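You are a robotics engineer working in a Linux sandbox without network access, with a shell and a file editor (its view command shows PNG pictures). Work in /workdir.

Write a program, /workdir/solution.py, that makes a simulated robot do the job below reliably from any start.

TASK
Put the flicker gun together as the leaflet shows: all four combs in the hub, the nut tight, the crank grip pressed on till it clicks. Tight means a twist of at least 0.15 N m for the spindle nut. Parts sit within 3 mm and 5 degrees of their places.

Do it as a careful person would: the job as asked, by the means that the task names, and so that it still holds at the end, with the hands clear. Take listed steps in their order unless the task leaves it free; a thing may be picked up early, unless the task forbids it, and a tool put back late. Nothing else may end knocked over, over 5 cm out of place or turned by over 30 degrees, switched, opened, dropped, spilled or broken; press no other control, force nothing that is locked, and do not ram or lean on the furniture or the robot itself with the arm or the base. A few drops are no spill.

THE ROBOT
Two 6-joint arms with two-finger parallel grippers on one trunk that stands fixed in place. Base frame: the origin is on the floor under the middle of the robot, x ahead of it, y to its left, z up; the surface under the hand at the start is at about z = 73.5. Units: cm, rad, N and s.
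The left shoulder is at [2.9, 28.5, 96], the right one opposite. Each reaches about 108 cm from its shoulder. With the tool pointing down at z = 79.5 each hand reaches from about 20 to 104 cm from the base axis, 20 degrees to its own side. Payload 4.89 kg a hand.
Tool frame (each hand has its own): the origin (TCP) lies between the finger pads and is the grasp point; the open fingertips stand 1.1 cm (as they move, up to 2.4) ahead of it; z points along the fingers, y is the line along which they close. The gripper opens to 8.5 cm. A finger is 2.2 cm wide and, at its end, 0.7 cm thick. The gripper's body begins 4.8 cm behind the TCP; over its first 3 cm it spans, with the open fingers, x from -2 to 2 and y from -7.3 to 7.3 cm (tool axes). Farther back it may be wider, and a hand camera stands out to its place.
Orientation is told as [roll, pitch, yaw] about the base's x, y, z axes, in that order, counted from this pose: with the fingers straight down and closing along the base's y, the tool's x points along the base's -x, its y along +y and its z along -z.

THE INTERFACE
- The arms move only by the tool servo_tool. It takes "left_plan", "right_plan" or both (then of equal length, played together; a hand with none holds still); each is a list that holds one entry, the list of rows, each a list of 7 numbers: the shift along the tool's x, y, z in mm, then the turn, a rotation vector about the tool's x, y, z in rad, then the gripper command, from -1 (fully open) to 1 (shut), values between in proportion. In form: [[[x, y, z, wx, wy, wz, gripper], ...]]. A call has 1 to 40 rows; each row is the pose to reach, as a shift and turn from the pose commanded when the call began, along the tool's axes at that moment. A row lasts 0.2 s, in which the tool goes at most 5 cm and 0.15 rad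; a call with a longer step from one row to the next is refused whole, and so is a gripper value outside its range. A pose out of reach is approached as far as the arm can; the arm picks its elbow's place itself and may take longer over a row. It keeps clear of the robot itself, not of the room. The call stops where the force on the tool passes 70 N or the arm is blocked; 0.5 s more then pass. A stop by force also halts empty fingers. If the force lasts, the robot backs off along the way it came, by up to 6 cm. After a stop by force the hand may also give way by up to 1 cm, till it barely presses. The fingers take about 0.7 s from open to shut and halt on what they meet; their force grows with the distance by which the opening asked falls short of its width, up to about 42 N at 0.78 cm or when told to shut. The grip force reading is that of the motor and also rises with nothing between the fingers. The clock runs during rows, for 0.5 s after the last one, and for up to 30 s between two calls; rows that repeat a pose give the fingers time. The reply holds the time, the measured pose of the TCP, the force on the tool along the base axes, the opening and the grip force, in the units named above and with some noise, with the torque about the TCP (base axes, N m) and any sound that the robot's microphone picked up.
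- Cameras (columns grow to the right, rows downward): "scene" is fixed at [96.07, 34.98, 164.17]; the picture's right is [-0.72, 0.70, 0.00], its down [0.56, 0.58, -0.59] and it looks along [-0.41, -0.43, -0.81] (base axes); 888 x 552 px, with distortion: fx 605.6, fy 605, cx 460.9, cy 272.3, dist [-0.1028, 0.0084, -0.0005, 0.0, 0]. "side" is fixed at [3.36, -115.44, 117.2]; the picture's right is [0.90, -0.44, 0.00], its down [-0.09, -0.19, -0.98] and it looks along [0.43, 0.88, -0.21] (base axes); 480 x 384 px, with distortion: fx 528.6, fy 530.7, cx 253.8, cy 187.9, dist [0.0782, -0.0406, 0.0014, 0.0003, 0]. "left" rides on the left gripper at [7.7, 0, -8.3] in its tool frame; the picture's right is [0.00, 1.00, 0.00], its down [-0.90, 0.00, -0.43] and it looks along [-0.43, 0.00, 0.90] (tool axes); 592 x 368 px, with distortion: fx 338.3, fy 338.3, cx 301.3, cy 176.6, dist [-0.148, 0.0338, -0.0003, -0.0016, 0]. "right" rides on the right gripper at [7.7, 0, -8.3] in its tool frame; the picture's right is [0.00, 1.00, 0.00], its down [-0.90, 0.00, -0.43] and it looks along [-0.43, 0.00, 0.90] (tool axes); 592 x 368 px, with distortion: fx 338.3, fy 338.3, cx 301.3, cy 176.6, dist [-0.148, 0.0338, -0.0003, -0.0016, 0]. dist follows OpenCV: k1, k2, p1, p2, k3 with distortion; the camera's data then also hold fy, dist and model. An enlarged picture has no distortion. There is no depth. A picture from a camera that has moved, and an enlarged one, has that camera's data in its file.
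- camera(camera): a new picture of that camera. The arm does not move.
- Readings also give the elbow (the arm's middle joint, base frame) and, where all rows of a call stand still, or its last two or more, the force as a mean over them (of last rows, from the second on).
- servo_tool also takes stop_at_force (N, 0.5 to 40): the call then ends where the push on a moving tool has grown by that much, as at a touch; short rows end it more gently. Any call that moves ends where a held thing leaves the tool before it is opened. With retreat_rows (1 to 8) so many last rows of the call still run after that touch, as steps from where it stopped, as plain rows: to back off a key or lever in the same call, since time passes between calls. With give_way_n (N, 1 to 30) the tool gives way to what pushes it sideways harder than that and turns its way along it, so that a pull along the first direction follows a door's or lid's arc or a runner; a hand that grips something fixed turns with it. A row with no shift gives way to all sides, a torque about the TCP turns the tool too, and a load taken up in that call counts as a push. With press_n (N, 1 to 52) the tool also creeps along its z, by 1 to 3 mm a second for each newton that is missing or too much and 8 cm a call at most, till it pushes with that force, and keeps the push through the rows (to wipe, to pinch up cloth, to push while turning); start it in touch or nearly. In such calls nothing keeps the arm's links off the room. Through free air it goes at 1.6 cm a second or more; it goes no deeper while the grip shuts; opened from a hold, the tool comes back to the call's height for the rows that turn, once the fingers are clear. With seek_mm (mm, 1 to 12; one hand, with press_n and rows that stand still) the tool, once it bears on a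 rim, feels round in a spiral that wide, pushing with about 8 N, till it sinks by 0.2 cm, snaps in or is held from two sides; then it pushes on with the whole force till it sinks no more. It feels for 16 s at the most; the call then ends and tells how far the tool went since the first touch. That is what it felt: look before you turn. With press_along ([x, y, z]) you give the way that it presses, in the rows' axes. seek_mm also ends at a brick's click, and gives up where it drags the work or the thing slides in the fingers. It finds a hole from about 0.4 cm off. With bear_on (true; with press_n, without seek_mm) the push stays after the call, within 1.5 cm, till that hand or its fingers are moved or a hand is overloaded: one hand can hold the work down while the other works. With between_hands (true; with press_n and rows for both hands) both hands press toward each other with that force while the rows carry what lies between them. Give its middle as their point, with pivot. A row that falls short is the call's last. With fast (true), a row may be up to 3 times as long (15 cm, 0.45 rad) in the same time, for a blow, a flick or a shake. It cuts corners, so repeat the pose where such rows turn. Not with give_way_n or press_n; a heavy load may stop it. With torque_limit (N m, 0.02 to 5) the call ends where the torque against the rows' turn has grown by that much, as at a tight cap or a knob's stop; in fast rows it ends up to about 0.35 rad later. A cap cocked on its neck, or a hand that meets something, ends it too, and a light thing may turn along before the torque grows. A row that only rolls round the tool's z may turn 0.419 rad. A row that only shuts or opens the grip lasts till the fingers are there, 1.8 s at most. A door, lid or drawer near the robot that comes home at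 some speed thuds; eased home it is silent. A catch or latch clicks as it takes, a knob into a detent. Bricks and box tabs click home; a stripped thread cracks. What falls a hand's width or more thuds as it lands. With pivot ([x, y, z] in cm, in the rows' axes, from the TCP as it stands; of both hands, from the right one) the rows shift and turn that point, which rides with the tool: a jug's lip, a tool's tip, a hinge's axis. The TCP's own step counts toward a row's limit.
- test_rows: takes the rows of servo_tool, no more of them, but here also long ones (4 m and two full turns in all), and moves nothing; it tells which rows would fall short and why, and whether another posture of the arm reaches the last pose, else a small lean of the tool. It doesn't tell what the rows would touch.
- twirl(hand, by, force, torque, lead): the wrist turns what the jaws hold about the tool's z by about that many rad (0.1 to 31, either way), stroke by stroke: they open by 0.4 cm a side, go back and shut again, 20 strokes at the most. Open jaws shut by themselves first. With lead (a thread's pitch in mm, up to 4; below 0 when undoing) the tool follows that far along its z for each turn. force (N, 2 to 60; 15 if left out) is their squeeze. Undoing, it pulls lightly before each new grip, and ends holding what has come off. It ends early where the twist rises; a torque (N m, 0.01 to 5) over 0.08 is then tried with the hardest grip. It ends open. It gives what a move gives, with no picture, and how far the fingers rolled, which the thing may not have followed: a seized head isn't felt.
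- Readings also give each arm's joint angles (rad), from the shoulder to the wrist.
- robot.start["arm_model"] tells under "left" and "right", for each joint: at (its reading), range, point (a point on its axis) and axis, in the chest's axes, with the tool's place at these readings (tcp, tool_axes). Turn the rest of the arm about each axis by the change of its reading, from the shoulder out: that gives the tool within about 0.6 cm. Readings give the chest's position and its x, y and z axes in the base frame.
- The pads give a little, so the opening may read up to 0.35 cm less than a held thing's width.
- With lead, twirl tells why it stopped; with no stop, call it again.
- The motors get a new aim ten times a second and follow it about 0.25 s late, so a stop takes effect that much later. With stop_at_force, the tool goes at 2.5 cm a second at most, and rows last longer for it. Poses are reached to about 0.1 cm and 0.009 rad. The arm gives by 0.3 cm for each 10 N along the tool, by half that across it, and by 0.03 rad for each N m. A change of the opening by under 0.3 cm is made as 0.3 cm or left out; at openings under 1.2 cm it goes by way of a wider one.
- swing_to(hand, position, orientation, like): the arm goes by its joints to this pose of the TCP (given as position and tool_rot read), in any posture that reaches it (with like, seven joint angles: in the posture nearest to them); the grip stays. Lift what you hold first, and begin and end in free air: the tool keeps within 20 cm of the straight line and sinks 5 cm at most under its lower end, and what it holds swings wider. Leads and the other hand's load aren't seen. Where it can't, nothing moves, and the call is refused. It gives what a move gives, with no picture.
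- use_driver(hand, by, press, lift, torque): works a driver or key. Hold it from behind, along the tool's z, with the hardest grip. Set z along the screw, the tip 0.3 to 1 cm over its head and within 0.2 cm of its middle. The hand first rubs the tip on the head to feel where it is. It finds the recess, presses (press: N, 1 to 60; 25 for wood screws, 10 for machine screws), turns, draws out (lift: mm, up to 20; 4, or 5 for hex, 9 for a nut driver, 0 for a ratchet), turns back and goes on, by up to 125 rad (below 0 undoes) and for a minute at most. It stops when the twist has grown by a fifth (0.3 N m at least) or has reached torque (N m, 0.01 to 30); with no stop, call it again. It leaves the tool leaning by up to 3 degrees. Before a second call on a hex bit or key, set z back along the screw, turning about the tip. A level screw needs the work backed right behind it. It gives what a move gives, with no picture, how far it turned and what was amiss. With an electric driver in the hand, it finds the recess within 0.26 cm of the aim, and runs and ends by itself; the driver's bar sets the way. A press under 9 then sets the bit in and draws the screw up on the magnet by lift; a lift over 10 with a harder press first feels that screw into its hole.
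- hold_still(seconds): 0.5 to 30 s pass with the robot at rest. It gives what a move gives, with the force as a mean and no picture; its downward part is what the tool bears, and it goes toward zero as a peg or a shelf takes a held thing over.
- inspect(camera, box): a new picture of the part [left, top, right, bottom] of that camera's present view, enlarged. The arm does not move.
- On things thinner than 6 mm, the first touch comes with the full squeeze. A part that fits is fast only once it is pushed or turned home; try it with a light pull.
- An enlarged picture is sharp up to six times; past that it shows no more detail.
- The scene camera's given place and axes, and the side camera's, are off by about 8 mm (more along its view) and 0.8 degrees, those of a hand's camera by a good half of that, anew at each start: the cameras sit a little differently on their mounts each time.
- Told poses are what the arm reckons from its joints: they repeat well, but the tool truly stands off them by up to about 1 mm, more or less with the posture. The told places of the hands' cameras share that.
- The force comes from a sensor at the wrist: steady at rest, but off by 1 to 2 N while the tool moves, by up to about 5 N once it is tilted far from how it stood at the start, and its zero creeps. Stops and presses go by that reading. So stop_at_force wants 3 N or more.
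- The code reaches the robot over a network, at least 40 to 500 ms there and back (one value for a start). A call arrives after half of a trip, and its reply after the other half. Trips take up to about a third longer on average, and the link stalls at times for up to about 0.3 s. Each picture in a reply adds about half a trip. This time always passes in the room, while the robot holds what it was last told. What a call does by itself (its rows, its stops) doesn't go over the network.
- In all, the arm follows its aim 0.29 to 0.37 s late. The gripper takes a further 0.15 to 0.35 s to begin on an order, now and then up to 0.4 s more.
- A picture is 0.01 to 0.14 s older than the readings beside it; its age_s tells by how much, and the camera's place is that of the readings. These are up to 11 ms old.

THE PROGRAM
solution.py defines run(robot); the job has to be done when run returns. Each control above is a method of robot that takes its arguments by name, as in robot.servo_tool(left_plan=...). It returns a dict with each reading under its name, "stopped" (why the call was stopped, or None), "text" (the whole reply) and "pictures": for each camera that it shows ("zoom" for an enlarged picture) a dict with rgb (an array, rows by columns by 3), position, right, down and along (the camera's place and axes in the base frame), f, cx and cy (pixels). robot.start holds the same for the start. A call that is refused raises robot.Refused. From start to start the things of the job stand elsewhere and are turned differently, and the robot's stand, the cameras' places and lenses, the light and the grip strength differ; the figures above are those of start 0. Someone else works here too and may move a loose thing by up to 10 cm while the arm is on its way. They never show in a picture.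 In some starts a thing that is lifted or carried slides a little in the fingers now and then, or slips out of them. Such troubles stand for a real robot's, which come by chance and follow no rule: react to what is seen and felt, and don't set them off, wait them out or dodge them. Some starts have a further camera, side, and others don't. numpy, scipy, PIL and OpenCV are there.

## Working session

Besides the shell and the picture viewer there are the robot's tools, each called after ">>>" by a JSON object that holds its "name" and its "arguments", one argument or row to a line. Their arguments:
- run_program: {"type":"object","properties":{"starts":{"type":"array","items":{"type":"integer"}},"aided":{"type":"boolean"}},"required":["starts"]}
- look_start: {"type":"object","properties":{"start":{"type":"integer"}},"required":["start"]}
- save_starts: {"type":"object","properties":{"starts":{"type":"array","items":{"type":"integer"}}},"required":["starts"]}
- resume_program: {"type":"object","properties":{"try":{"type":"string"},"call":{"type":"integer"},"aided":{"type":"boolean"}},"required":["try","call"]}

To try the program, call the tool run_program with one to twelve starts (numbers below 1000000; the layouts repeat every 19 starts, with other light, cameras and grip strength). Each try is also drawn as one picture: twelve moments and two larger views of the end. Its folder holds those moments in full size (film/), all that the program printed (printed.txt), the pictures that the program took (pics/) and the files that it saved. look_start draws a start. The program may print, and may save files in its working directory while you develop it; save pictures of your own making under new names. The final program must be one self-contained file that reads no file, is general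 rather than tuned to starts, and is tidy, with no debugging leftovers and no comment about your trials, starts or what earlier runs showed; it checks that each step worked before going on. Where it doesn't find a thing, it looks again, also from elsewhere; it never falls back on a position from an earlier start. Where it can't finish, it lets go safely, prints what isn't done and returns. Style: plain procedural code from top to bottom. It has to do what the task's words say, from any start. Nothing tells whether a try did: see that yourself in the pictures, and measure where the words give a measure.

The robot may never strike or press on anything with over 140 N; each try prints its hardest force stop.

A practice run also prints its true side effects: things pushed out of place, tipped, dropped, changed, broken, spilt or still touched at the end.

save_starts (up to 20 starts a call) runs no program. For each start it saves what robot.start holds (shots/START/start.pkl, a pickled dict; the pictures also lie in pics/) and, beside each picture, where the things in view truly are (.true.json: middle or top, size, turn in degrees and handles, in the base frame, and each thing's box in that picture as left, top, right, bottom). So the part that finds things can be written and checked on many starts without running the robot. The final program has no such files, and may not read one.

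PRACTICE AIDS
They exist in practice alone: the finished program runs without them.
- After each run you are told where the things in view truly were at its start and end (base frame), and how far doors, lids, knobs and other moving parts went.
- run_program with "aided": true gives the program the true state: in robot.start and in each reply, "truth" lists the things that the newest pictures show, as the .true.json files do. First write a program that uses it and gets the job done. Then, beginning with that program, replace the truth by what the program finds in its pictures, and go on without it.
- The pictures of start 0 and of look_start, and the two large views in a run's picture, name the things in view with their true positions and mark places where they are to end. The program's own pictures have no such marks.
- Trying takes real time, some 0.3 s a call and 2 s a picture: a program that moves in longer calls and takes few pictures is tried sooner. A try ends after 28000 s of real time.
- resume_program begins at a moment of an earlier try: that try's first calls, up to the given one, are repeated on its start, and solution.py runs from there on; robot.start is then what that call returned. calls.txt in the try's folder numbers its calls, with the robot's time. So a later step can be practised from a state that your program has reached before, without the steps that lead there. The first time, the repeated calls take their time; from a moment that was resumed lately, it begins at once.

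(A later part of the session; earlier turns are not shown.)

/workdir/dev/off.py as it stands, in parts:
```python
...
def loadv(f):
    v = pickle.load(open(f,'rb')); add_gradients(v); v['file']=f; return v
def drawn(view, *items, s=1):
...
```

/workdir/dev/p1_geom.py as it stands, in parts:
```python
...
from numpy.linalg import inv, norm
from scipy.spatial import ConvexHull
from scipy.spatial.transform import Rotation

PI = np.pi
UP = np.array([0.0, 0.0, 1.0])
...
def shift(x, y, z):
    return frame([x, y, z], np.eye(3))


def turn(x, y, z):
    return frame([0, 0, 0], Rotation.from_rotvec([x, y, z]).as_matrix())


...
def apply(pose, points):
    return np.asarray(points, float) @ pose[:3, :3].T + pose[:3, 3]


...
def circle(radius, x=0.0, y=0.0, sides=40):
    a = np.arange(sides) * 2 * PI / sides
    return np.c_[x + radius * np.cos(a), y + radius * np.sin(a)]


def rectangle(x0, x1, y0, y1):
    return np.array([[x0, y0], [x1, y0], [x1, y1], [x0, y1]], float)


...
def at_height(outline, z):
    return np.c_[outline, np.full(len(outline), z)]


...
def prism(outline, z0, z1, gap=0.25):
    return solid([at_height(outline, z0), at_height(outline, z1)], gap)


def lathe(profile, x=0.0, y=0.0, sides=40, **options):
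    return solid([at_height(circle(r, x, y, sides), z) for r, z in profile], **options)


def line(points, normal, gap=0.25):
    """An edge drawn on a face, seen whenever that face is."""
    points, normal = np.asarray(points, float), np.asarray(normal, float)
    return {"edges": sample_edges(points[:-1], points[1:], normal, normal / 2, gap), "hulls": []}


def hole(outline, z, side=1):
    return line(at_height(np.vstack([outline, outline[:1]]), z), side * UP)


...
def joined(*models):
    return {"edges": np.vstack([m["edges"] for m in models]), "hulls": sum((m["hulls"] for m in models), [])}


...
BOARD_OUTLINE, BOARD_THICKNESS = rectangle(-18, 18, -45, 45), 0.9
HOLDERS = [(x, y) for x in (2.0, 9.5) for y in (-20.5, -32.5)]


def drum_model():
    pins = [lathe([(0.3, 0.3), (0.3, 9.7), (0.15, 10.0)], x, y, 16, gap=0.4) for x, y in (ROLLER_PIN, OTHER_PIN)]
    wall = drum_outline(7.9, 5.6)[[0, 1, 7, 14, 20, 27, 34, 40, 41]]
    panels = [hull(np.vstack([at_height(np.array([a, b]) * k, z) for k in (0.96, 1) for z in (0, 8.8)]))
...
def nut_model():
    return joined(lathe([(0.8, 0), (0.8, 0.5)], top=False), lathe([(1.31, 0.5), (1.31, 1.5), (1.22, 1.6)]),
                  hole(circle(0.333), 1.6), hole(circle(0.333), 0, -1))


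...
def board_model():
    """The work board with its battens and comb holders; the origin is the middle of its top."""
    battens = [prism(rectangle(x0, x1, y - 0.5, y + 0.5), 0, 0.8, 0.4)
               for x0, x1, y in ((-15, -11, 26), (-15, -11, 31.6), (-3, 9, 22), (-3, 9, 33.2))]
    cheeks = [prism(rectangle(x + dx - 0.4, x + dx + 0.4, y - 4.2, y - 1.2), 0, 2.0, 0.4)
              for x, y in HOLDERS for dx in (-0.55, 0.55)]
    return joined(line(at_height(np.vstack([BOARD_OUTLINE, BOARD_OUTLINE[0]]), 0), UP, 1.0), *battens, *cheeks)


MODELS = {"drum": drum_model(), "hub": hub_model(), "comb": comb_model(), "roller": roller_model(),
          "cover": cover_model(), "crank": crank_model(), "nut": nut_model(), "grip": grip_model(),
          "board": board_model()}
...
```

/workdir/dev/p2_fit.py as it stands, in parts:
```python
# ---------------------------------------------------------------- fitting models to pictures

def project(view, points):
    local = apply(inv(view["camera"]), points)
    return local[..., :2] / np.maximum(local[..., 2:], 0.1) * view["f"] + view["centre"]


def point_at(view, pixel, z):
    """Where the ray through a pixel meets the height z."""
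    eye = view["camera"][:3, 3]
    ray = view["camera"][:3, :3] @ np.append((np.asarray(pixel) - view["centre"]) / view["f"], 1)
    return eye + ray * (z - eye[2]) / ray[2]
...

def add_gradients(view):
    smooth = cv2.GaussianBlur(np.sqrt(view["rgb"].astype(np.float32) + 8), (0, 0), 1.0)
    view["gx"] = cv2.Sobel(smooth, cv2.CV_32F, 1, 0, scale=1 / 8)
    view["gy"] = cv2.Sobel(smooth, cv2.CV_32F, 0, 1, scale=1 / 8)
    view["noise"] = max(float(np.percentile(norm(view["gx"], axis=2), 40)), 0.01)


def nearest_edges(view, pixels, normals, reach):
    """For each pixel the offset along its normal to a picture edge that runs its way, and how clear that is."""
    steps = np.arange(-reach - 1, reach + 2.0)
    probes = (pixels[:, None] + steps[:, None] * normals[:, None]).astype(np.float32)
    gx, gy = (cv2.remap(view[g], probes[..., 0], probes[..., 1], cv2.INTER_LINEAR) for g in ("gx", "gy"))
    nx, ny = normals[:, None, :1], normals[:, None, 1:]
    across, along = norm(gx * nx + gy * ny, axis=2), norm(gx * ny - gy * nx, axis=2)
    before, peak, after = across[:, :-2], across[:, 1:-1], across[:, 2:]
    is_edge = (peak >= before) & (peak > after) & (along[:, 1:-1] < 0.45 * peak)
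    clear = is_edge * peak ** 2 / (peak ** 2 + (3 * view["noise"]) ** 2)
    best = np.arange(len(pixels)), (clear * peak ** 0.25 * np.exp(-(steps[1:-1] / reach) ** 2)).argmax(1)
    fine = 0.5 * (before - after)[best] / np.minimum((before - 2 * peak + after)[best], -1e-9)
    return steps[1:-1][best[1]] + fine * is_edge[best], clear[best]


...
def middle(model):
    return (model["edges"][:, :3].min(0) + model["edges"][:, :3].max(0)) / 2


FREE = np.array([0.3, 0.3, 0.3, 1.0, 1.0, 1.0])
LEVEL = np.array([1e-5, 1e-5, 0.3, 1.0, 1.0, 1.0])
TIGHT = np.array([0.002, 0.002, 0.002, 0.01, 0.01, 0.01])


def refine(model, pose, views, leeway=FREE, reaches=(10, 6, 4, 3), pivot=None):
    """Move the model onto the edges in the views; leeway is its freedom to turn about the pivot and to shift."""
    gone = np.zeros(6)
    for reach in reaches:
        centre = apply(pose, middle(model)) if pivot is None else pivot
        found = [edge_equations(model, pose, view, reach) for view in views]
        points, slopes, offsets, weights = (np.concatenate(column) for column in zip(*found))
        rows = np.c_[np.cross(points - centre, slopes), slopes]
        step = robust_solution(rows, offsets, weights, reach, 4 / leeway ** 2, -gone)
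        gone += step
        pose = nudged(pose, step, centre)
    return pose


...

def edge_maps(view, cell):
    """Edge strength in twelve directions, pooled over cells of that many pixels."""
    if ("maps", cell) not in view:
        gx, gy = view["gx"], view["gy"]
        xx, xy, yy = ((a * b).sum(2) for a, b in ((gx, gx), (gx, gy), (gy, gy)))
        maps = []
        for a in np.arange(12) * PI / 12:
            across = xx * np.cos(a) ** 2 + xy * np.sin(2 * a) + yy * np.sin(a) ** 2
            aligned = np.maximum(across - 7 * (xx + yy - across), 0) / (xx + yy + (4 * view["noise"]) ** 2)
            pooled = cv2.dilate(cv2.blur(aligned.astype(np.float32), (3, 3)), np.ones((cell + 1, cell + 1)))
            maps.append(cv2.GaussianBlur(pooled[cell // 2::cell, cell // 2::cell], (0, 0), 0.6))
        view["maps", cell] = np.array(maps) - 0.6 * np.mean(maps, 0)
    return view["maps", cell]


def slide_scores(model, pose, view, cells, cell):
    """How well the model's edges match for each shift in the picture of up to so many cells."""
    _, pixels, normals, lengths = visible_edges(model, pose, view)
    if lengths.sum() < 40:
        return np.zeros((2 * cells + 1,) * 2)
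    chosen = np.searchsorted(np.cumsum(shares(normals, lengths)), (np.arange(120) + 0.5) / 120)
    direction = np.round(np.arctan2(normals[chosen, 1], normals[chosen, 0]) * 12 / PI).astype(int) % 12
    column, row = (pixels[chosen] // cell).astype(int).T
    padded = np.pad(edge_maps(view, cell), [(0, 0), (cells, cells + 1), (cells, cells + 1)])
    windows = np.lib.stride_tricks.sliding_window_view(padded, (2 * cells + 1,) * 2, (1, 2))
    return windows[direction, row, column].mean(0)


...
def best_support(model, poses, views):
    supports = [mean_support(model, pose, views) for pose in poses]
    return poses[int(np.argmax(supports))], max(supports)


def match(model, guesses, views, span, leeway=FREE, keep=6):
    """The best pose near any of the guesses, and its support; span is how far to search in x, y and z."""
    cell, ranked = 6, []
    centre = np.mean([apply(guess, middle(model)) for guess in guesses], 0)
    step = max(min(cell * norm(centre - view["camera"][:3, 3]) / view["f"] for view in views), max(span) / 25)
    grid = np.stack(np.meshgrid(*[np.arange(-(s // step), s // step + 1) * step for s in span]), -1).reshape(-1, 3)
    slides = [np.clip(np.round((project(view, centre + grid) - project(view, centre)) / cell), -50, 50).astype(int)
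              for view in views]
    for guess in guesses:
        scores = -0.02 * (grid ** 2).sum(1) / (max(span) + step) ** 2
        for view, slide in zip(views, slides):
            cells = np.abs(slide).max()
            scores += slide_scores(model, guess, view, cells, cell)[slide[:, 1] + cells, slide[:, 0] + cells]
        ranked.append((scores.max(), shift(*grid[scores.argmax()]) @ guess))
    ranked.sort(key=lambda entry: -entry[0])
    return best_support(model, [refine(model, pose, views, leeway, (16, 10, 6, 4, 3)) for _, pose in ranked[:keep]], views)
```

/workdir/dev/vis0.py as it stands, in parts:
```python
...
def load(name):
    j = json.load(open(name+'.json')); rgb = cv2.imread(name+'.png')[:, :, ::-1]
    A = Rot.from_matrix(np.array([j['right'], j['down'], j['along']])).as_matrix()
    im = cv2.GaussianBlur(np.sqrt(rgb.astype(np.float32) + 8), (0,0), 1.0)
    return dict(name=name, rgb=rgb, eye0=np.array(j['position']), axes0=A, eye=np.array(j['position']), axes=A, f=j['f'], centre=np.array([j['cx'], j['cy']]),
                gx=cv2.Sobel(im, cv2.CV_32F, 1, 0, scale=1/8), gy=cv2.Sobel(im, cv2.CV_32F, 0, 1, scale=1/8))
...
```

```bash
cd /workdir/tmp; cat sight3.py falsepos.py hold.py; ls /workdir /workdir/* | head -120; df -h /workdir | tail -1
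```

```text
exec(open('/workdir/dev/off.py').read())
exec(open('/workdir/tmp/sightf.py').read())
for d in sorted(glob.glob('runs/01[01]_*'))[int(sys.argv[1])::2]:
    vs=[loadv(f) for f in sorted(glob.glob(d+'/v00[1-9]*.pkl'))]
    seen={(t['name'],tuple(t['centre'])):t for v in vs for t in v['truth']}
    T=[(NAMES[t['name']],t) for t in seen.values() if t['name'] in NAMES]
    st=pickle.load(open(sorted(glob.glob(d+'/state_c*.pkl'),key=lambda f:int(f.split('_c')[-1][:-4]))[0],'rb'))
    t0=time.process_time()
    c,B=find_board(vs)
    for v in vs: v['camera']=v['tool']@st[v['hand']]['mount']
    B[2,3]=st['drum'][2,3]
    state['board']=match(MODELS['board'],[B],vs,(0,0,0),np.array([1e-5,1e-5,0.1,1,1,0.003]))[0]; known=[{'name':'drum','pose':st['drum']}]; out=[]
    for name in LOOKS:
        ts=[t for n,t in T if n==name]; cands=[]
        for p,s in sightings(name,vs,known)[:len(ts)*2+3]:
            u=[behind(v,known) for v in vs if shows(v,p)]
            if not u: continue
            pose,q=match(MODELS[name],resting_guesses(name,p),u,(4,4,0.8) if name in('cover','comb','crank') else (2.5,2.5,0.8),np.array([0.05,0.05,0.3,1,1,0.3]))
            c=apply(pose,middle(MODELS[name])); cands.append((q+0.15*min(s,1),q,min(norm(c-t['centre']) for t in ts),pose,c))
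        cands.sort(key=lambda c:-c[0]); kept=[]
        for c in cands:
            if all(norm(c[4]-k[4])>2.5 for k in kept): kept.append(c)
        out.append(name+' '+' '.join('%.2f(%.1f)'%(c[1],c[2]) for c in kept[:len(ts)+1]))
        known+=[{'name':name,'pose':c[3]} for c in kept[:len(ts)]]
    print(d[14:].ljust(2),' | '.join(out),'%.0fs'%(time.process_time()-t0),flush=True)
exec(open('/workdir/dev/off.py').read())
exec(open('/workdir/tmp/sightf.py').read())
src=open('/workdir/dev/dbg.py').read(); exec(src[src.index('def true_pose'):src.index('def aided_survey')])
def chance(model,pose,views):
    out=[]
    for view in views:
        _, pixels, normals, lengths = visible_edges(model, pose, view)
        if lengths.sum()<60: out.append(0); continue
        for k in (-9,-6,6,9):
            offsets, clear = nearest_edges(view, pixels+k*normals, normals, 3)
            out.append(float((shares(normals, lengths) * clear * np.exp(-(offsets / 2) ** 2)).sum()))
    return np.mean(out)
res=[]
for d in ['runs/011_start%d'%k for k in ((13,0,5),(9,11,21))[int(sys.argv[1])]]:
    fs=sorted(glob.glob(d+'/*examine.pkl')); done=set()
    B=true_pose([t for f in sorted(glob.glob(d+'/v00*.pkl')) for t in pickle.load(open(f,'rb'))['truth'] if NAMES.get(t['name'])=='board'][0]); state['board']=B
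    for f,g in zip(fs[::2],fs[1::2]):
        n=f.split('_')[-2]
        if n in done: continue
        done.add(n)
        vs=[loadv(f),loadv(g)]
        for v in vs: v['blockers']=v['blockers']+moved_hulls(MODELS['board']['hulls'],B)
        ts=[t for v in vs for t in v['truth'] if NAMES.get(t['name'])==n]
        if not ts: continue
        c=np.array(min(ts,key=lambda t:norm(project(vs[0],np.array(t['centre']))-vs[0]['size']/2))['centre'])
        for name in ('hub','comb','roller','crank','nut','grip'):
            pose,q=search(name,resting_guesses(name,c),vs,(3,3,0.8))
            res.append((name,n,q,chance(MODELS[name],pose,vs)))
pickle.dump(res,open('tmp/fp%s.pkl'%sys.argv[1],'wb'))
exec(open('/workdir/dev/off.py').read())
exec(open('/workdir/tmp/holdf.py').read())
ims=[]
for f in sorted(glob.glob('/workdir/runs/01[01]_*/*%s_check_hold.pkl'%sys.argv[1])):
    v=loadv(f); n=v['held']['name']; d=os.path.dirname(f); P=v['tool']@v['held']['pose']; c=apply(P,middle(MODELS[n]))
    ts=[t for g in (f,)+tuple(glob.glob(d+'/v%03d*.pkl'%(int(f.split('/v')[-1][:3])+1))) for t in pickle.load(open(g,'rb'))['truth'] if NAMES.get(t['name'])==n and norm(np.array(t['centre'])-c)<3]
    t0=time.process_time()
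    pose,kept,q=seen_in_hand(n,v['held']['pose'],[v])
    dd=v['tool'][:3,:3].T@(np.array(ts[0]['centre'])-c) if ts else np.full(3,np.nan)
    est=apply(pose,middle(MODELS[n]))-apply(v['held']['pose'],middle(MODELS[n]))
    print(f.split('/')[-2][:3],f.split('/')[-2][9:].ljust(2),f.split('/')[-1][:4],'true %5.2f %5.2f %5.2f t%s'%(*dd,ts[0]['tilt'] if ts else '?'),'| est %5.2f %5.2f %5.2f'%tuple(est),'rot %5.1f %5.1f %5.1f'%tuple(np.degrees(rotvec(pose@inv(v['held']['pose'])))),'tilt %.1f'%np.degrees(tilt_of(v['tool']@pose)),'q %.2f %.2f'%(kept,q),'cpu %.1f'%(time.process_time()-t0))
    ims.append(label(drawn(v,(n,v['tool']@pose)),f.split('/')[-2]+f.split('/')[-1][:4]))
pickle.dump(ims,open('tmp/hold_ims.pkl','wb'))
/workdir/solution.py

/workdir:
dev
pics
runs
shots
solution.py
start0
tmp

/workdir/dev:
dbg.py
lib0.py
mk.sh
mos.py
off.py
old
p1_geom.py
p2_fit.py
p3_arm.py
p4_plan.py
p5_see.py
p6_job.py
t4.py
vis0.py

/workdir/pics:

/workdir/runs:
002_start17
003_start17
004_start17
005_start17
006_start1
007_start1
008_start1
009_start13
009_start4
010_start13
010_start4
011_start0
011_start11
011_start13
011_start17
011_start21
011_start22
011_start26
011_start29
011_start31
011_start33
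011_start5
011_start9

/workdir/shots:
0
1
10
11
12
13
14
15
16
17
18
2
3
4
5
6
7
8
9

/workdir/start0:
pics

/workdir/tmp:
a.py
c.py
combfit.py
combs.pkl
combs2.pkl
cv.py
drum.pkl
drum.py
drum2.pkl
drum2.py
falsepos.py
fin.py
fp0.pkl
fp1.pkl
g.py
groups.pkl
hold.py
hold2.py
hold_ims.pkl
holdf.py
m.png
m2.png
nutfit.py
nutv.py
o0
o1
ov.py
ov0.png
ov18.png
ov9.png
parts.py
plan_test.py
reach.py
rect.py
sight.py
sight2.py
sight3.py
sightf.py
slides.py
sv.py
/dev/vda        252G  4.0G   78G   5% /
```

```bash
cd /workdir/runs; ls 011_start0 | grep -v '^v[0-9]' ; for d in 011_start0 011_start13 011_start21; do echo == $d; grep -E "true \[|measured|check_seat|twirl|snap|end$" $d/printed.txt | cut -c1-230 | tail -42; done
```

```text
calls.txt
film
film.png
pics
printed.txt
scene_grip_398.jpg
solution.py
state_c102.pkl
state_c135.pkl
state_c168.pkl
state_c201.pkl
state_c234.pkl
state_c273.pkl
state_c300.pkl
state_c357.pkl
state_c42.pkl
state_c70.pkl
== 011_start0
[101|106|c48]    search hub q 0.90 [43.90 -16.50 73.44] lean 0.0 0.2 head 81.2 centre [ 43.92 -16.5   77.64] true [([44.0, -16.5, 77.7], 80.0, 0)] v019
[126|128|c59]    check_seat gun q 0.89 change [0.02 -0.05 -0.00] lean -0.0 -0.0 head -0.0 v022
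[159|160|c70]    measured hub q 0.83 [0.04 -0.05 -0.01] lean -0.2 -0.1 head -0.1
[159|160|c70]    true [([65.5, -4.0, 78.9], 90.0, 0)] [([63.9, -6.6, 81.1], -90.0, 0)]
[171|171|c76]    search comb q 0.68 [74.45 -24.49 74.35] lean 2.4 0.2 head -89.2 centre [ 74.5  -26.91  78.45] true [([67.0, -26.8, 78.5], -90.0, 2), ([67.0, -38.8, 78.5], -90.0, 2), ([74.5, -26.8, 78.5], -90.0, 2), ([74.5, -38.8,
[195|198|c87]    check_seat gun q 0.86 change [-0.01 -0.09 0.00] lean 0.0 -0.0 head -0.0 v029
[232|242|c102]    measured comb q 0.66 [-0.03 0.02 0.01] lean -0.2 0.3 head -0.1
[232|242|c102]    true [([67.0, -26.8, 78.5], -90.0, 2), ([67.0, -38.8, 78.5], -90.0, 2), ([69.4, -3.9, 78.9], 0.0, 1), ([74.5, -38.9, 78.5], -90.0, 2)] [([63.9, -6.6, 81.1], -90.0, 0)]
[245|252|c108]    search comb q 0.55 [74.45 -36.51 74.29] lean 2.3 0.3 head -89.3 centre [ 74.5  -38.94  78.39] true [([67.0, -26.8, 78.5], -90.0, 2), ([67.0, -38.8, 78.5], -90.0, 2), ([69.4, -3.9, 78.9], 0.0, 1), ([74.5, -38.9, 7
[273|282|c120]    check_seat gun q 0.71 change [0.08 0.01 -0.00] lean 0.0 -0.0 head -0.0 v036
[304|332|c135]    measured comb q 0.56 [-0.02 -0.09 0.00] lean -0.5 0.3 head 2.3
[304|332|c135]    true [([67.0, -26.9, 78.5], -90.0, 2), ([67.0, -38.9, 78.5], -90.0, 2), ([69.3, -3.9, 78.9], 0.0, 0), ([65.5, -0.2, 78.9], 91.0, 1)] [([63.9, -6.6, 81.1], -90.0, 0)]
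[316|342|c141]    search comb q 0.67 [67.00 -24.46 74.44] lean 2.6 0.1 head -89.1 centre [ 67.04 -26.9   78.54] true [([67.0, -26.9, 78.5], -90.0, 2), ([67.0, -38.9, 78.5], -90.0, 2), ([69.3, -3.9, 78.9], 0.0, 0), ([65.5, -0.2, 78
[343|366|c153]    check_seat gun q 0.67 change [-0.12 0.02 0.00] lean 0.0 0.0 head 0.1 v043
[377|401|c168]    measured comb q 0.59 [-0.02 -0.01 0.01] lean -0.1 0.4 head -0.4
[377|401|c168]    true [([65.5, -7.8, 78.9], -90.0, 1), ([67.0, -38.9, 78.5], -90.0, 2), ([69.3, -3.9, 78.9], 0.0, 0), ([65.5, -0.2, 78.9], 91.0, 1)] [([63.9, -6.6, 81.1], -90.0, 0)]
[390|410|c174]    search comb q 0.62 [66.89 -36.49 74.48] lean 2.5 -0.1 head -88.9 centre [ 66.93 -38.93  78.58] true [([65.5, -7.8, 78.9], -90.0, 1), ([67.0, -38.9, 78.5], -90.0, 2), ([69.3, -3.9, 78.9], 0.0, 0), ([65.5, -0.2, 78
[420|436|c186]    check_seat gun q 0.66 change [-0.09 0.10 -0.00] lean 0.0 0.0 head -0.0 v050
[454|468|c201]    measured comb q 0.65 [0.00 -0.01 0.00] lean 0.0 0.2 head 0.9
[454|468|c201]    true [([65.5, -7.8, 78.9], -90.0, 1), ([61.7, -4.0, 78.9], -180.0, 0), ([69.3, -3.9, 78.9], 0.0, 0), ([65.5, -0.2, 78.9], 90.0, 1)] [([63.9, -6.6, 81.1], -90.0, 0)]
[467|477|c207]    search roller q 0.87 [55.97 -36.10 74.40] lean -0.3 -0.1 head -83.1 centre [ 55.97 -36.07  78.6 ] true [([56.0, -36.0, 78.6], -90.0, 0)] v054
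[494|503|c218]    check_seat gun q 0.62 change [-0.01 0.06 0.00] lean 0.0 0.0 head -0.0 v057
[529|547|c234]    measured roller q 0.85 [-0.03 0.01 -0.01] lean 0.0 0.0 head -0.1
[529|547|c234]    true [([59.3, -0.6, 78.9], 24.0, 0)] [([63.9, -6.6, 81.1], -90.0, 0)]
[558|567|c246]    search cover q 0.95 [66.94 25.64 75.23] lean -0.1 -0.1 head -22.8 centre [65.51 26.24 76.08] true [([65.5, 26.2, 76.0], -113.0, 0)] v063
[621|624|c273]    measured cover q 0.93 [0.01 0.01 -0.01] lean -0.1 0.1 head 0.1
[621|624|c273]    true [([63.8, -3.9, 84.1], -90.0, 0)] [([63.9, -6.6, 81.1], -90.0, 0)]
[636|634|c279]    search crank q 0.78 [45.41 15.28 73.91] lean -0.0 -17.1 head -78.0 centre [45.68 12.39 75.15] true [([45.7, 12.3, 75.1], -79.0, 17)] v070
[661|658|c290]    check_seat gun q 0.75 change [-0.01 0.01 -0.00] lean 0.0 0.0 head 0.0 v073
[684|689|c300]    measured crank q 0.70 [0.01 -0.04 0.06] lean 0.4 2.0 head 0.4
[684|689|c300]    true [([68.5, -4.0, 86.0], 0.0, 4)] [([63.9, -6.6, 81.1], -90.0, 0)]
[700|699|c306]    search nut q 0.64 [48.67 22.28 74.44] lean -1.3 -2.9 head 171.9 centre [48.63 22.29 75.23] true [([48.6, 22.2, 75.2], 175.0, 0)] v077
[724|721|c317]    check_seat gun q 0.63 change [0.01 -0.01 0.00] lean 0.0 -0.0 head 0.0 v080
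[808|842|c347]    > twirl ['fingers rolled: 12.008', 'strokes: 5'] 
[862|923|c348]    > twirl ['fingers rolled: 12.008', 'strokes: 5'] 
[914|1008|c349]    > twirl ['fingers rolled: 12.008', 'strokes: 5'] 
[943|1063|c350]    > twirl ['fingers rolled: 3.683', 'strokes: 3', 'stopped: the twist at the wrist rose to the torque asked for'] 
[957|1073|c357]    measured nut q 0.78 [-0.04 0.02 -0.00] lean 0.4 0.1 head 0.0
[957|1073|c357]    true [([65.4, -3.9, 87.6], 20.0, 0)] [([63.9, -6.5, 81.1], -89.0, 0)]
[991|1094|c369]    search grip q 0.86 [58.75 -23.80 75.37] lean -34.8 -72.1 head 157.0 centre [ 56.58 -22.75  75.79] true [([56.6, -22.7, 75.8], -121.0, 80)] v086
[1023|1119|c386]    check_seat gun q 0.62 change [0.01 -0.15 -0.00] lean 0.0 -0.0 head 0.0 v089
[1044|1156|c396]    > servo_tool ['heard: snap'] 42
== 011_start13
[133|143|c59]    check_seat gun q 0.79 change [0.04 -0.13 0.00] lean -0.0 -0.0 head -0.0 v022
[165|188|c72]    measured hub q 0.77 [0.02 0.00 -0.01] lean 0.1 -0.3 head 0.5
[165|188|c72]    true [([75.5, 5.9, 78.9], -90.0, 0)] [([73.9, 3.3, 81.1], -90.0, 0)]
[177|196|c78]    search comb q 0.56 [84.51 -14.45 74.42] lean 2.7 0.1 head -89.5 centre [ 84.53 -16.91  78.51] true [([77.0, -16.9, 78.5], -90.0, 2), ([77.0, -28.9, 78.5], -90.0, 2), ([84.5, -16.9, 78.5], -90.0, 2), ([84.5, -28.9,
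[205|226|c90]    check_seat gun q 0.77 change [0.02 0.02 -0.00] lean 0.0 -0.0 head -0.1 v029
[233|268|c102]    measured comb q 0.58 [-0.03 -0.08 0.03] lean -0.2 0.6 head 1.3
[233|268|c102]    true [([77.0, -16.9, 78.5], -90.0, 2), ([77.0, -28.9, 78.5], -90.0, 2), ([75.5, 9.7, 78.9], 91.0, 1), ([84.5, -28.9, 78.5], -90.0, 2)] [([73.9, 3.3, 81.1], -90.0, 0)]
[246|277|c108]    search comb q 0.62 [84.55 -26.45 74.36] lean 2.3 -0.3 head -89.6 centre [ 84.54 -28.87  78.47] true [([77.0, -16.9, 78.5], -90.0, 2), ([77.0, -28.9, 78.5], -90.0, 2), ([75.5, 9.7, 78.9], 91.0, 1), ([84.5, -28.9, 
[270|303|c119]    check_seat gun q 0.72 change [-0.08 -0.00 -0.00] lean -0.0 0.0 head -0.0 v036
[306|359|c135]    measured comb q 0.59 [-0.05 0.01 0.02] lean 0.1 0.4 head 0.5
[306|359|c135]    true [([77.0, -16.9, 78.5], -90.0, 2), ([77.0, -28.9, 78.5], -90.0, 2), ([75.5, 9.8, 78.9], 91.0, 1), ([75.6, 2.2, 78.9], -89.0, 1)] [([73.9, 3.3, 81.1], -90.0, 0)]
[318|370|c141]    search comb q 0.59 [77.04 -14.46 74.39] lean 2.3 -0.4 head -89.6 centre [ 77.03 -16.88  78.5 ] true [([77.0, -16.9, 78.5], -90.0, 2), ([77.0, -28.9, 78.5], -90.0, 2), ([75.5, 9.8, 78.9], 91.0, 1), ([75.6, 2.2, 78
[343|395|c152]    check_seat gun q 0.63 change [-0.02 -0.00 -0.00] lean 0.0 -0.0 head 0.0 v043
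[370|429|c163]    measured comb q 0.60 [-0.01 -0.08 -0.01] lean -0.6 -0.0 head 1.6
[370|429|c163]    true [([79.3, 6.1, 78.9], 1.0, 1), ([77.0, -28.9, 78.5], -90.0, 2), ([75.4, 9.7, 78.9], 91.0, 1), ([75.6, 2.2, 78.9], -89.0, 1)] [([73.9, 3.3, 81.1], -90.0, 0)]
[383|437|c169]    search comb q 0.54 [76.99 -26.45 74.31] lean 2.7 0.2 head -89.4 centre [ 77.02 -28.9   78.4 ] true [([79.3, 6.1, 78.9], 1.0, 1), ([77.0, -28.9, 78.5], -90.0, 2), ([75.4, 9.7, 78.9], 91.0, 1), ([75.6, 2.2, 78.9], 
[414|462|c182]    check_seat gun q 0.66 change [-0.05 0.08 -0.00] lean 0.0 -0.0 head 0.0 v050
[442|499|c195]    measured comb q 0.62 [-0.02 -0.00 0.02] lean 0.1 0.4 head -0.2
[442|499|c195]    true [([79.3, 6.0, 78.9], 1.0, 1), ([71.7, 5.9, 78.9], -179.0, 1), ([75.5, 9.7, 78.9], 91.0, 1), ([75.6, 2.2, 78.9], -89.0, 1)] [([73.9, 3.3, 81.1], -90.0, 0)]
[455|507|c201]    search roller q 0.93 [66.00 -26.04 74.42] lean -0.1 -0.2 head 6.2 centre [ 65.98 -26.03  78.62] true [([66.0, -26.0, 78.6], -90.0, 0)] v054
[480|532|c212]    check_seat gun q 0.68 change [-0.01 0.09 -0.00] lean -0.0 -0.0 head 0.0 v057
[513|578|c227]    measured roller q 0.89 [0.01 -0.02 0.00] lean -0.3 -0.1 head 0.1
[513|578|c227]    true [([69.3, 9.3, 78.9], -10.0, 0)] [([73.9, 3.4, 81.1], -90.0, 0)]
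[539|594|c238]    search cover q 0.93 [77.32 34.32 75.28] lean 0.0 -0.1 head 109.4 centre [77.83 32.86 76.13] true [([77.8, 32.9, 76.0], 20.0, 0)] v063
[601|659|c266]    measured cover q 0.93 [-0.00 -0.00 -0.00] lean -0.0 -0.0 head -0.1
[601|659|c266]    true [([73.8, 5.9, 84.1], -90.0, 0)] [([73.9, 3.4, 81.1], -90.0, 0)]
[617|668|c272]    search crank q 0.74 [52.98 32.57 73.78] lean -0.5 -9.4 head -18.3 centre [55.56 31.65 75.33] true [([55.6, 31.7, 75.3], -18.0, 9)] v070
[640|688|c283]    check_seat gun q 0.77 change [-0.04 0.04 -0.00] lean 0.0 0.0 head 0.0 v073
[665|725|c295]    measured crank q 0.69 [-0.01 0.04 0.05] lean -0.3 2.2 head 0.3
[665|725|c295]    true [([78.4, 5.9, 86.0], 0.0, 3)] [([73.9, 3.3, 81.1], -90.0, 0)]
[680|734|c301]    search nut q 0.56 [63.49 29.60 74.53] lean -0.2 -2.9 head -3.1 centre [63.45 29.61 75.33] true [([63.4, 29.7, 75.2], -168.0, 0)] v077
[710|760|c316]    check_seat gun q 0.61 change [-0.00 0.03 0.00] lean -0.0 -0.0 head 0.0 v080
[761|841|c320]    > twirl ['fingers rolled: 12.008', 'strokes: 5'] 
[814|924|c321]    > twirl ['fingers rolled: 12.008', 'strokes: 5'] 
[869|1013|c322]    > twirl ['fingers rolled: 12.008', 'strokes: 5'] 
[897|1066|c323]    > twirl ['fingers rolled: 3.508', 'strokes: 3', 'stopped: the twist at the wrist rose to the torque asked for'] 
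[910|1075|c330]    measured nut q 0.78 [0.06 0.02 -0.00] lean -0.4 0.1 head -0.0
[910|1075|c330]    true [([75.5, 6.0, 87.6], 125.0, 0)] [([73.9, 3.4, 81.1], -90.0, 0)]
[941|1094|c341]    search grip q 0.88 [65.30 -33.72 75.52] lean -20.9 -78.8 head 165.7 centre [ 62.96 -33.09  75.88] true [([63.0, -33.1, 75.9], -105.0, 81)] v086
[978|1119|c358]    search grip q 0.91 [65.30 -33.70 75.49] lean -20.8 -78.8 head 167.9 centre [ 62.96 -33.08  75.86] true [([63.0, -33.1, 75.9], -105.0, 81)] v089
[1006|1141|c370]    check_seat gun q 0.55 change [0.06 -0.15 0.00] lean -0.0 0.0 head -0.0 v092
[1024|1179|c378]    > servo_tool ['heard: snap'] 42
== 011_start21
[101|109|c50]    search hub q 0.89 [58.59 -11.56 74.34] lean -0.2 0.1 head 41.7 centre [ 58.6  -11.55  78.54] true [([58.7, -11.5, 78.6], -48.0, 0)] v019
[127|137|c62]    check_seat gun q 0.89 change [-0.00 0.04 -0.00] lean -0.0 0.0 head -0.0 v022
[163|175|c77]    measured hub q 0.87 [-0.01 0.00 -0.02] lean 0.1 0.0 head 0.3
[163|175|c77]    true [([65.5, 11.0, 78.9], 0.0, 0)] [([63.9, 8.5, 81.1], -90.0, 0)]
[174|183|c83]    search comb q 0.66 [74.36 -9.41 74.41] lean 2.4 0.3 head -90.1 centre [ 74.38 -11.85  78.51] true [([67.0, -11.8, 78.5], -90.0, 2), ([67.0, -23.8, 78.5], -90.0, 2), ([74.5, -11.8, 78.5], -90.0, 2), ([74.5, -23.8, 
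[202|210|c97]    check_seat gun q 0.86 change [-0.06 0.03 0.00] lean -0.0 0.0 head 0.1 v029
[230|246|c108]    measured comb q 0.63 [-0.01 -0.02 0.01] lean 0.1 0.3 head 0.4
[230|246|c108]    true [([67.0, -11.8, 78.5], -90.0, 2), ([67.0, -23.8, 78.5], -90.0, 2), ([65.5, 14.8, 78.9], 90.0, 0), ([74.5, -23.9, 78.5], -90.0, 2)] [([63.9, 8.5, 81.1], -90.0, 0)]
[243|255|c114]    search comb q 0.65 [74.44 -21.41 74.34] lean 2.2 -0.4 head -90.2 centre [ 74.41 -23.83  78.45] true [([67.0, -11.8, 78.5], -90.0, 2), ([67.0, -23.8, 78.5], -90.0, 2), ([65.5, 14.8, 78.9], 90.0, 0), ([74.5, -23.9,
[268|277|c125]    check_seat gun q 0.81 change [0.02 0.06 0.00] lean -0.0 -0.0 head 0.1 v036
[302|318|c140]    measured comb q 0.68 [0.00 -0.02 0.00] lean -0.1 0.1 head 0.1
[302|318|c140]    true [([67.0, -11.9, 78.5], -90.0, 2), ([67.0, -23.9, 78.5], -90.0, 2), ([65.5, 14.9, 78.9], 90.0, 0), ([69.3, 11.1, 78.9], 0.0, 1)] [([63.9, 8.5, 81.1], -90.0, 0)]
[313|327|c146]    search comb q 0.69 [66.96 -9.42 74.31] lean 2.1 -0.3 head -90.3 centre [ 66.93 -11.83  78.42] true [([67.0, -11.9, 78.5], -90.0, 2), ([67.0, -23.9, 78.5], -90.0, 2), ([65.5, 14.9, 78.9], 90.0, 0), ([69.3, 11.1, 7
[339|353|c160]    check_seat gun q 0.79 change [0.09 0.02 0.00] lean -0.0 -0.0 head 0.0 v043
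[376|400|c173]    measured comb q 0.65 [-0.00 -0.03 0.01] lean -0.1 0.2 head 0.1
[376|400|c173]    true [([65.5, 7.2, 78.9], -90.0, 0), ([67.0, -23.9, 78.5], -90.0, 2), ([65.5, 14.8, 78.9], 90.0, 0), ([69.3, 11.1, 78.9], 0.0, 1)] [([63.9, 8.5, 81.1], -90.0, 0)]
[388|409|c179]    search comb q 0.67 [66.93 -21.40 74.38] lean 2.4 0.2 head -90.6 centre [ 66.93 -23.83  78.48] true [([65.5, 7.2, 78.9], -90.0, 0), ([67.0, -23.9, 78.5], -90.0, 2), ([65.5, 14.8, 78.9], 90.0, 0), ([69.3, 11.1, 78.
[416|432|c191]    check_seat gun q 0.72 change [-0.03 -0.05 0.00] lean -0.0 0.0 head 0.1 v050
[443|462|c203]    measured comb q 0.66 [-0.01 0.00 0.00] lean 0.1 0.3 head 0.6
[443|462|c203]    true [([65.5, 7.2, 78.9], -90.0, 1), ([61.7, 10.9, 78.9], 180.0, 1), ([65.4, 14.8, 78.9], 90.0, 0), ([69.3, 11.1, 78.9], 0.0, 1)] [([63.9, 8.5, 81.1], -90.0, 0)]
[456|470|c209]    search roller q 0.92 [55.91 -21.00 74.32] lean 0.1 0.1 head -76.7 centre [ 55.92 -21.    78.52] true [([56.0, -21.0, 78.6], -90.0, 0)] v054
[479|491|c220]    check_seat gun q 0.66 change [-0.01 -0.03 -0.00] lean 0.0 0.0 head 0.0 v057
[509|522|c235]    measured roller q 0.92 [-0.00 -0.01 -0.00] lean 0.0 0.1 head -0.0
[509|522|c235]    true [([59.4, 14.4, 78.9], -10.0, 0)] [([63.9, 8.5, 81.1], -90.0, 0)]
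[539|543|c247]    search cover q 0.95 [70.41 46.55 75.06] lean -4.6 0.1 head 104.8 centre [70.81 45.13 76.02] true [([70.8, 45.0, 76.0], 15.0, 5)] v063
[561|563|c257]    > servo_tool ['heard: thud', 'stopped in row 7 (left hand): the held thing left the tool; the commanded pose is now the measured one'] 
[561|563|c257] TROUBLE cover the left arm stopped 29.4 cm short of its goal: stopped in row 7 (left hand): the held thing left the tool; the commanded pose is now the measured one
```

```bash
cd /workdir/dev; mkdir -p old/c2; cp p*.py dbg.py t4.py old/c2/
python3 - <<'E'
import re
s=open('p1_geom.py').read()
s=s.replace('''    return joined(lathe([(0.8, 0), (0.8, 0.5)], top=False), lathe([(1.31, 0.5), (1.31, 1.5), (1.22, 1.6)]),
                  hole(circle(0.333), 1.6), hole(circle(0.333), 0, -1))''','''    return joined(lathe([(0.8, 0), (0.8, 0.6)], top=False), lathe([(1.343, 0.6), (1.343, 1.38), (1.25, 1.6)]),
                  hole(circle(0.33), 1.6), hole(circle(0.33), 0, -1))''')
s=s.replace('''HOLDERS = [(x, y) for x in (2.0, 9.5) for y in (-20.5, -32.5)]
''','''HOLDERS = [(x, y) for x in (2.0, 9.5) for y in (-20.5, -32.5)]
# The battens and the cheeks of the comb holders on the board: their bounds in x and y, and their height.
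FITTINGS = ([(x0, x1, y - 0.5, y + 0.5, 0.8)
             for x0, x1, y in ((-15, -11, 26), (-15, -11, 31.6), (-3, 9, 22), (-3, 9, 33.2))]
            + [(x + dx - 0.4, x + dx + 0.4, y - 4.2, y - 1.2, 2.0) for x, y in HOLDERS for dx in (-0.55, 0.55)])
''')
a=s.index('    battens = [prism'); b=s.index('MODELS = {')
s=s[:a]+'''    return joined(line(at_height(np.vstack([BOARD_OUTLINE, BOARD_OUTLINE[0]]), 0), UP, 1.0),
                  *[prism(rectangle(*bounds), 0, height, 0.4) for *bounds, height in FITTINGS])


'''+s[b:]
s=s.replace('from scipy.spatial import ConvexHull\n','from scipy.spatial import ConvexHull, cKDTree\n')
open('p1_geom.py','w').write(s)

s=open('p2_fit.py').read()
a=s.index('def add_gradients'); b=s.index('def nearest_edges')
s=s[:a]+'''def edge_maps(gx, gy, noise):
    """Edge strength in twelve directions, pooled over cells."""
    xx, xy, yy = ((a * b).sum(2) for a, b in ((gx, gx), (gx, gy), (gy, gy)))
    maps = []
    for a in np.arange(12) * PI / 12:
        across = xx * np.cos(a) ** 2 + xy * np.sin(2 * a) + yy * np.sin(a) ** 2
        aligned = np.maximum(across - 7 * (xx + yy - across), 0) / (xx + yy + (4 * noise) ** 2)
        pooled = cv2.dilate(cv2.blur(aligned.astype(np.float32), (3, 3)), np.ones((CELL + 1, CELL + 1)))
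        maps.append(cv2.GaussianBlur(pooled[CELL // 2::CELL, CELL // 2::CELL], (0, 0), 0.6))
    return np.array(maps) - 0.6 * np.mean(maps, 0)


def gradients(rgb):
    smooth = cv2.GaussianBlur(np.sqrt(rgb.astype(np.float32) + 8), (0, 0), 1.0)
    gx, gy = cv2.Sobel(smooth, cv2.CV_32F, 1, 0, scale=1 / 8), cv2.Sobel(smooth, cv2.CV_32F, 0, 1, scale=1 / 8)
    noise = max(float(np.percentile(norm(gx, axis=2), 40)), 0.01)
    return {"gx": gx, "gy": gy, "noise": noise, "maps": edge_maps(gx, gy, noise)}


'''+s[b:]
a=s.index('def edge_maps(view'); b=s.index('def slide_scores')
s=s[:a]+s[b:]
s=s.replace('def slide_scores(model, pose, view, cells, cell):','def slide_scores(model, pose, view, cells):')
s=s.replace('(pixels[chosen] // cell)','(pixels[chosen] // CELL)').replace('edge_maps(view, cell)','view["maps"]')
a=s.index('def match(')
s=s[:a]+'''def match(model, guesses, views, span, leeway=FREE, keep=6):
    """The best pose near any of the guesses, and its support; span is how far to search in x, y and z."""
    centre, ranked = np.mean([apply(guess, middle(model)) for guess in guesses], 0), []
    step = max(min(CELL * norm(centre - view["camera"][:3, 3]) / view["f"] for view in views), max(span) / 25)
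    grid = np.stack(np.meshgrid(*[np.arange(-(s // step), s // step + 1) * step for s in span]), -1).reshape(-1, 3)
    slides = [np.clip(np.round((project(view, centre + grid) - project(view, centre)) / CELL), -50, 50).astype(int)
              for view in views]
    for guess in guesses:
        scores = -0.02 * (grid ** 2).sum(1) / (max(span) + step) ** 2
        for view, slide in zip(views, slides):
            cells = np.abs(slide).max()
            scores += slide_scores(model, guess, view, cells)[slide[:, 1] + cells, slide[:, 0] + cells]
        ranked.append((scores.max(), shift(*grid[scores.argmax()]) @ guess))
    ranked.sort(key=lambda entry: -entry[0])
    poses = [refine(model, pose, views, leeway, (16, 10, 6, 4, 3)) for _, pose in ranked[:keep]]
    return best_support(model, poses, views)


'''
s=s.replace('''# ---------------------------------------------------------------- fitting models to pictures

''','''# ---------------------------------------------------------------- fitting models to pictures
# A view is an undistorted picture with its camera's pose, its gradients, and the hulls that block it.
# A leeway is how freely a pose may turn about, and shift along, x, y and z.

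CELL = 6
FREE = np.array([0.3, 0.3, 0.3, 1.0, 1.0, 1.0])
LEVEL = np.array([1e-5, 1e-5, 0.3, 1.0, 1.0, 1.0])
TIGHT = np.array([0.01, 0.01, 0.01, 0.05, 0.05, 0.05])


''')
s=s.replace('''FREE = np.array([0.3, 0.3, 0.3, 1.0, 1.0, 1.0])
LEVEL = np.array([1e-5, 1e-5, 0.3, 1.0, 1.0, 1.0])
TIGHT = np.array([0.002, 0.002, 0.002, 0.01, 0.01, 0.01])


''','')
s=s.replace('"""Move the model onto the edges in the views; leeway is its freedom to turn about the pivot and to shift."""','"""Move the model onto the edges in the views, looking for them so many pixels away in turn."""')
open('p2_fit.py','w').write(s)
s=open('off.py').read()
s=s.replace("add_gradients(v)","v.update(gradients(v['rgb']))")
open('off.py','w').write(s)
E
cd /workdir; python3 - <<'E'
import pickle,glob,collections
c=collections.Counter()
for f in glob.glob('runs/011_start0/v*.pkl'):
    v=pickle.load(open(f,'rb')); c[v['rgb'].shape]+=1
print(c)
E
grep -h "heard" runs/011*/printed.txt | cut -d'>' -f2 | cut -c1-100| sort | uniq -c; grep -h "lower" runs/011_start0/printed.txt | tail -22 | cut -c1-170
```

```text
Counter({(373, 592, 3): 90})
      1  servo_tool ['heard: snap'] 15
      2  servo_tool ['heard: snap'] 30
      2  servo_tool ['heard: snap'] 42
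      1  servo_tool ['heard: thud', 'stopped in row 7 (left hand): the held thing left the tool; the command
[261|263|c114]    lower False [ 74.52 -39.3   82.56] F [-0.1, 0.2, 0.2] M [-0.02, 0.0, 0.03] w 2.0 []
[293|319|c128]    lower True [-0.03 -0.00 -0.06] lean -0.2 0.3 head 0.3 F [0.1, -0.3, 0.4] M [-0.03, 0.05, 0.01] w 0.2 ["stopped in row 7 (right hand): the force on the t
[336|353|c148]    lower False [ 67.06 -27.23  82.68] F [0.7, -0.3, 0.2] M [0.06, 0.1, 0.0] w 2.04 []
[363|391|c161]    lower True [-0.01 0.02 -0.03] lean 0.2 -0.1 head -0.2 F [0.7, 0.2, 0.4] M [0.04, 0.08, 0.01] w 0.2 ["stopped in row 7 (right hand): the force on the too
[406|418|c180]    lower False [ 66.96 -39.84  83.43] F [-0.3, 0.6, -0.3] M [-0.07, -0.03, 0.02] w 1.96 []
[441|457|c194]    lower True [-0.06 0.04 0.10] lean 0.3 0.0 head -0.1 F [0.5, 0.5, 0.7] M [-0.04, 0.03, 0.01] w 0.2 ["stopped in row 7 (right hand): the force on the tool
[485|489|c213]    lower False [ 55.88 -36.09  82.88] F [0.1, 0.3, -0.3] M [-0.01, 0.01, 0.03] w 3.36 []
[514|536|c226]    lower True [0.02 -0.01 -0.05] lean 0.3 0.2 head -0.0 F [0.8, -0.2, 0.7] M [0.03, 0.12, 0.01] w 1.64 ["stopped in row 10 (right hand): the force on the t
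[576|577|c252]    lower False [66.98 25.64 78.17] F [-1.3, 0.7, 0.4] M [-0.1, -0.18, -0.01] w 5.24 []
[602|611|c265]    lower True [0.00 0.02 -0.04] lean -0.2 -0.1 head 0.1 F [-0.8, 1.0, 0.6] M [-0.11, -0.22, 0.0] w 3.12 ["stopped in row 7 (left hand): the force on the to
[653|642|c285]    lower False [44.43 15.28 77.08] F [-0.1, 0.5, -0.3] M [-0.07, -0.06, -0.05] w 4.4 []
[672|677|c293]    lower False [0.03 -0.12 0.00] lean -0.3 -0.3 head 0.1 F [-1.5, -2.4, 5.3] M [-0.15, -0.09, -0.01] w 2.48 []
[716|708|c312]    lower False [48.53 22.32 77.3 ] F [-0.7, 0.9, 0.7] M [-0.14, -0.09, -0.02] w 4.24 []
[734|731|c324]    lower True [-0.00 0.01 1.15] lean -0.1 0.3 head 0.2 F [-0.9, 1.8, 0.3] M [-0.26, -0.16, -0.02] w 2.68 ["stopped in row 11 (left hand): the force on the 
[736|736|c325]    lower True [-0.00 0.01 1.15] lean -0.1 0.3 head 0.2 F [-1.0, 1.6, 0.2] M [-0.25, -0.19, -0.02] w 2.68 ["stopped in row 6 (left hand): the force on the t
[742|744|c330]    lower True [0.10 0.00 1.17] lean 0.3 -0.1 head 1.5 F [-1.2, 0.7, 0.8] M [-0.11, -0.18, -0.01] w 2.68 ["stopped in row 9 (left hand): the force on the to
[744|748|c331]    lower True [0.10 -0.00 1.17] lean 0.2 -0.1 head 1.6 F [-0.8, 0.4, 0.6] M [-0.08, -0.16, -0.01] w 2.68 ["stopped in row 6 (left hand): the force on the t
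[753|757|c338]    lower True [0.02 0.10 1.16] lean -0.2 0.0 head -1.6 F [-1.4, 0.0, 0.3] M [0.0, -0.24, -0.01] w 2.68 ["stopped in row 9 (left hand): the force on the too
[755|761|c339]    lower True [0.02 0.10 1.16] lean -0.2 0.0 head -1.6 F [-1.1, 0.2, 0.6] M [-0.04, -0.22, -0.01] w 2.68 ["stopped in row 6 (left hand): the force on the t
[764|771|c346]    lower True [-0.05 0.05 0.68] lean -0.1 -0.0 head 0.0 F [-1.8, -0.3, 1.1] M [-0.04, -0.23, -0.03] w 2.68 ["stopped in row 12 (left hand): the force on th
[1013|1106|c380]    lower False [ 54.98 -22.03  77.16] F [0.6, 1.3, 0.2] M [-0.16, 0.1, -0.06] w 4.72 []
[1036|1137|c393]    lower True [0.01 0.02 0.17] lean 0.0 -0.1 head -0.2 F [-1.3, -4.5, 0.7] M [0.47, -0.05, -0.5] w 3.08 ["stopped in row 25 (right hand): the force on th
```

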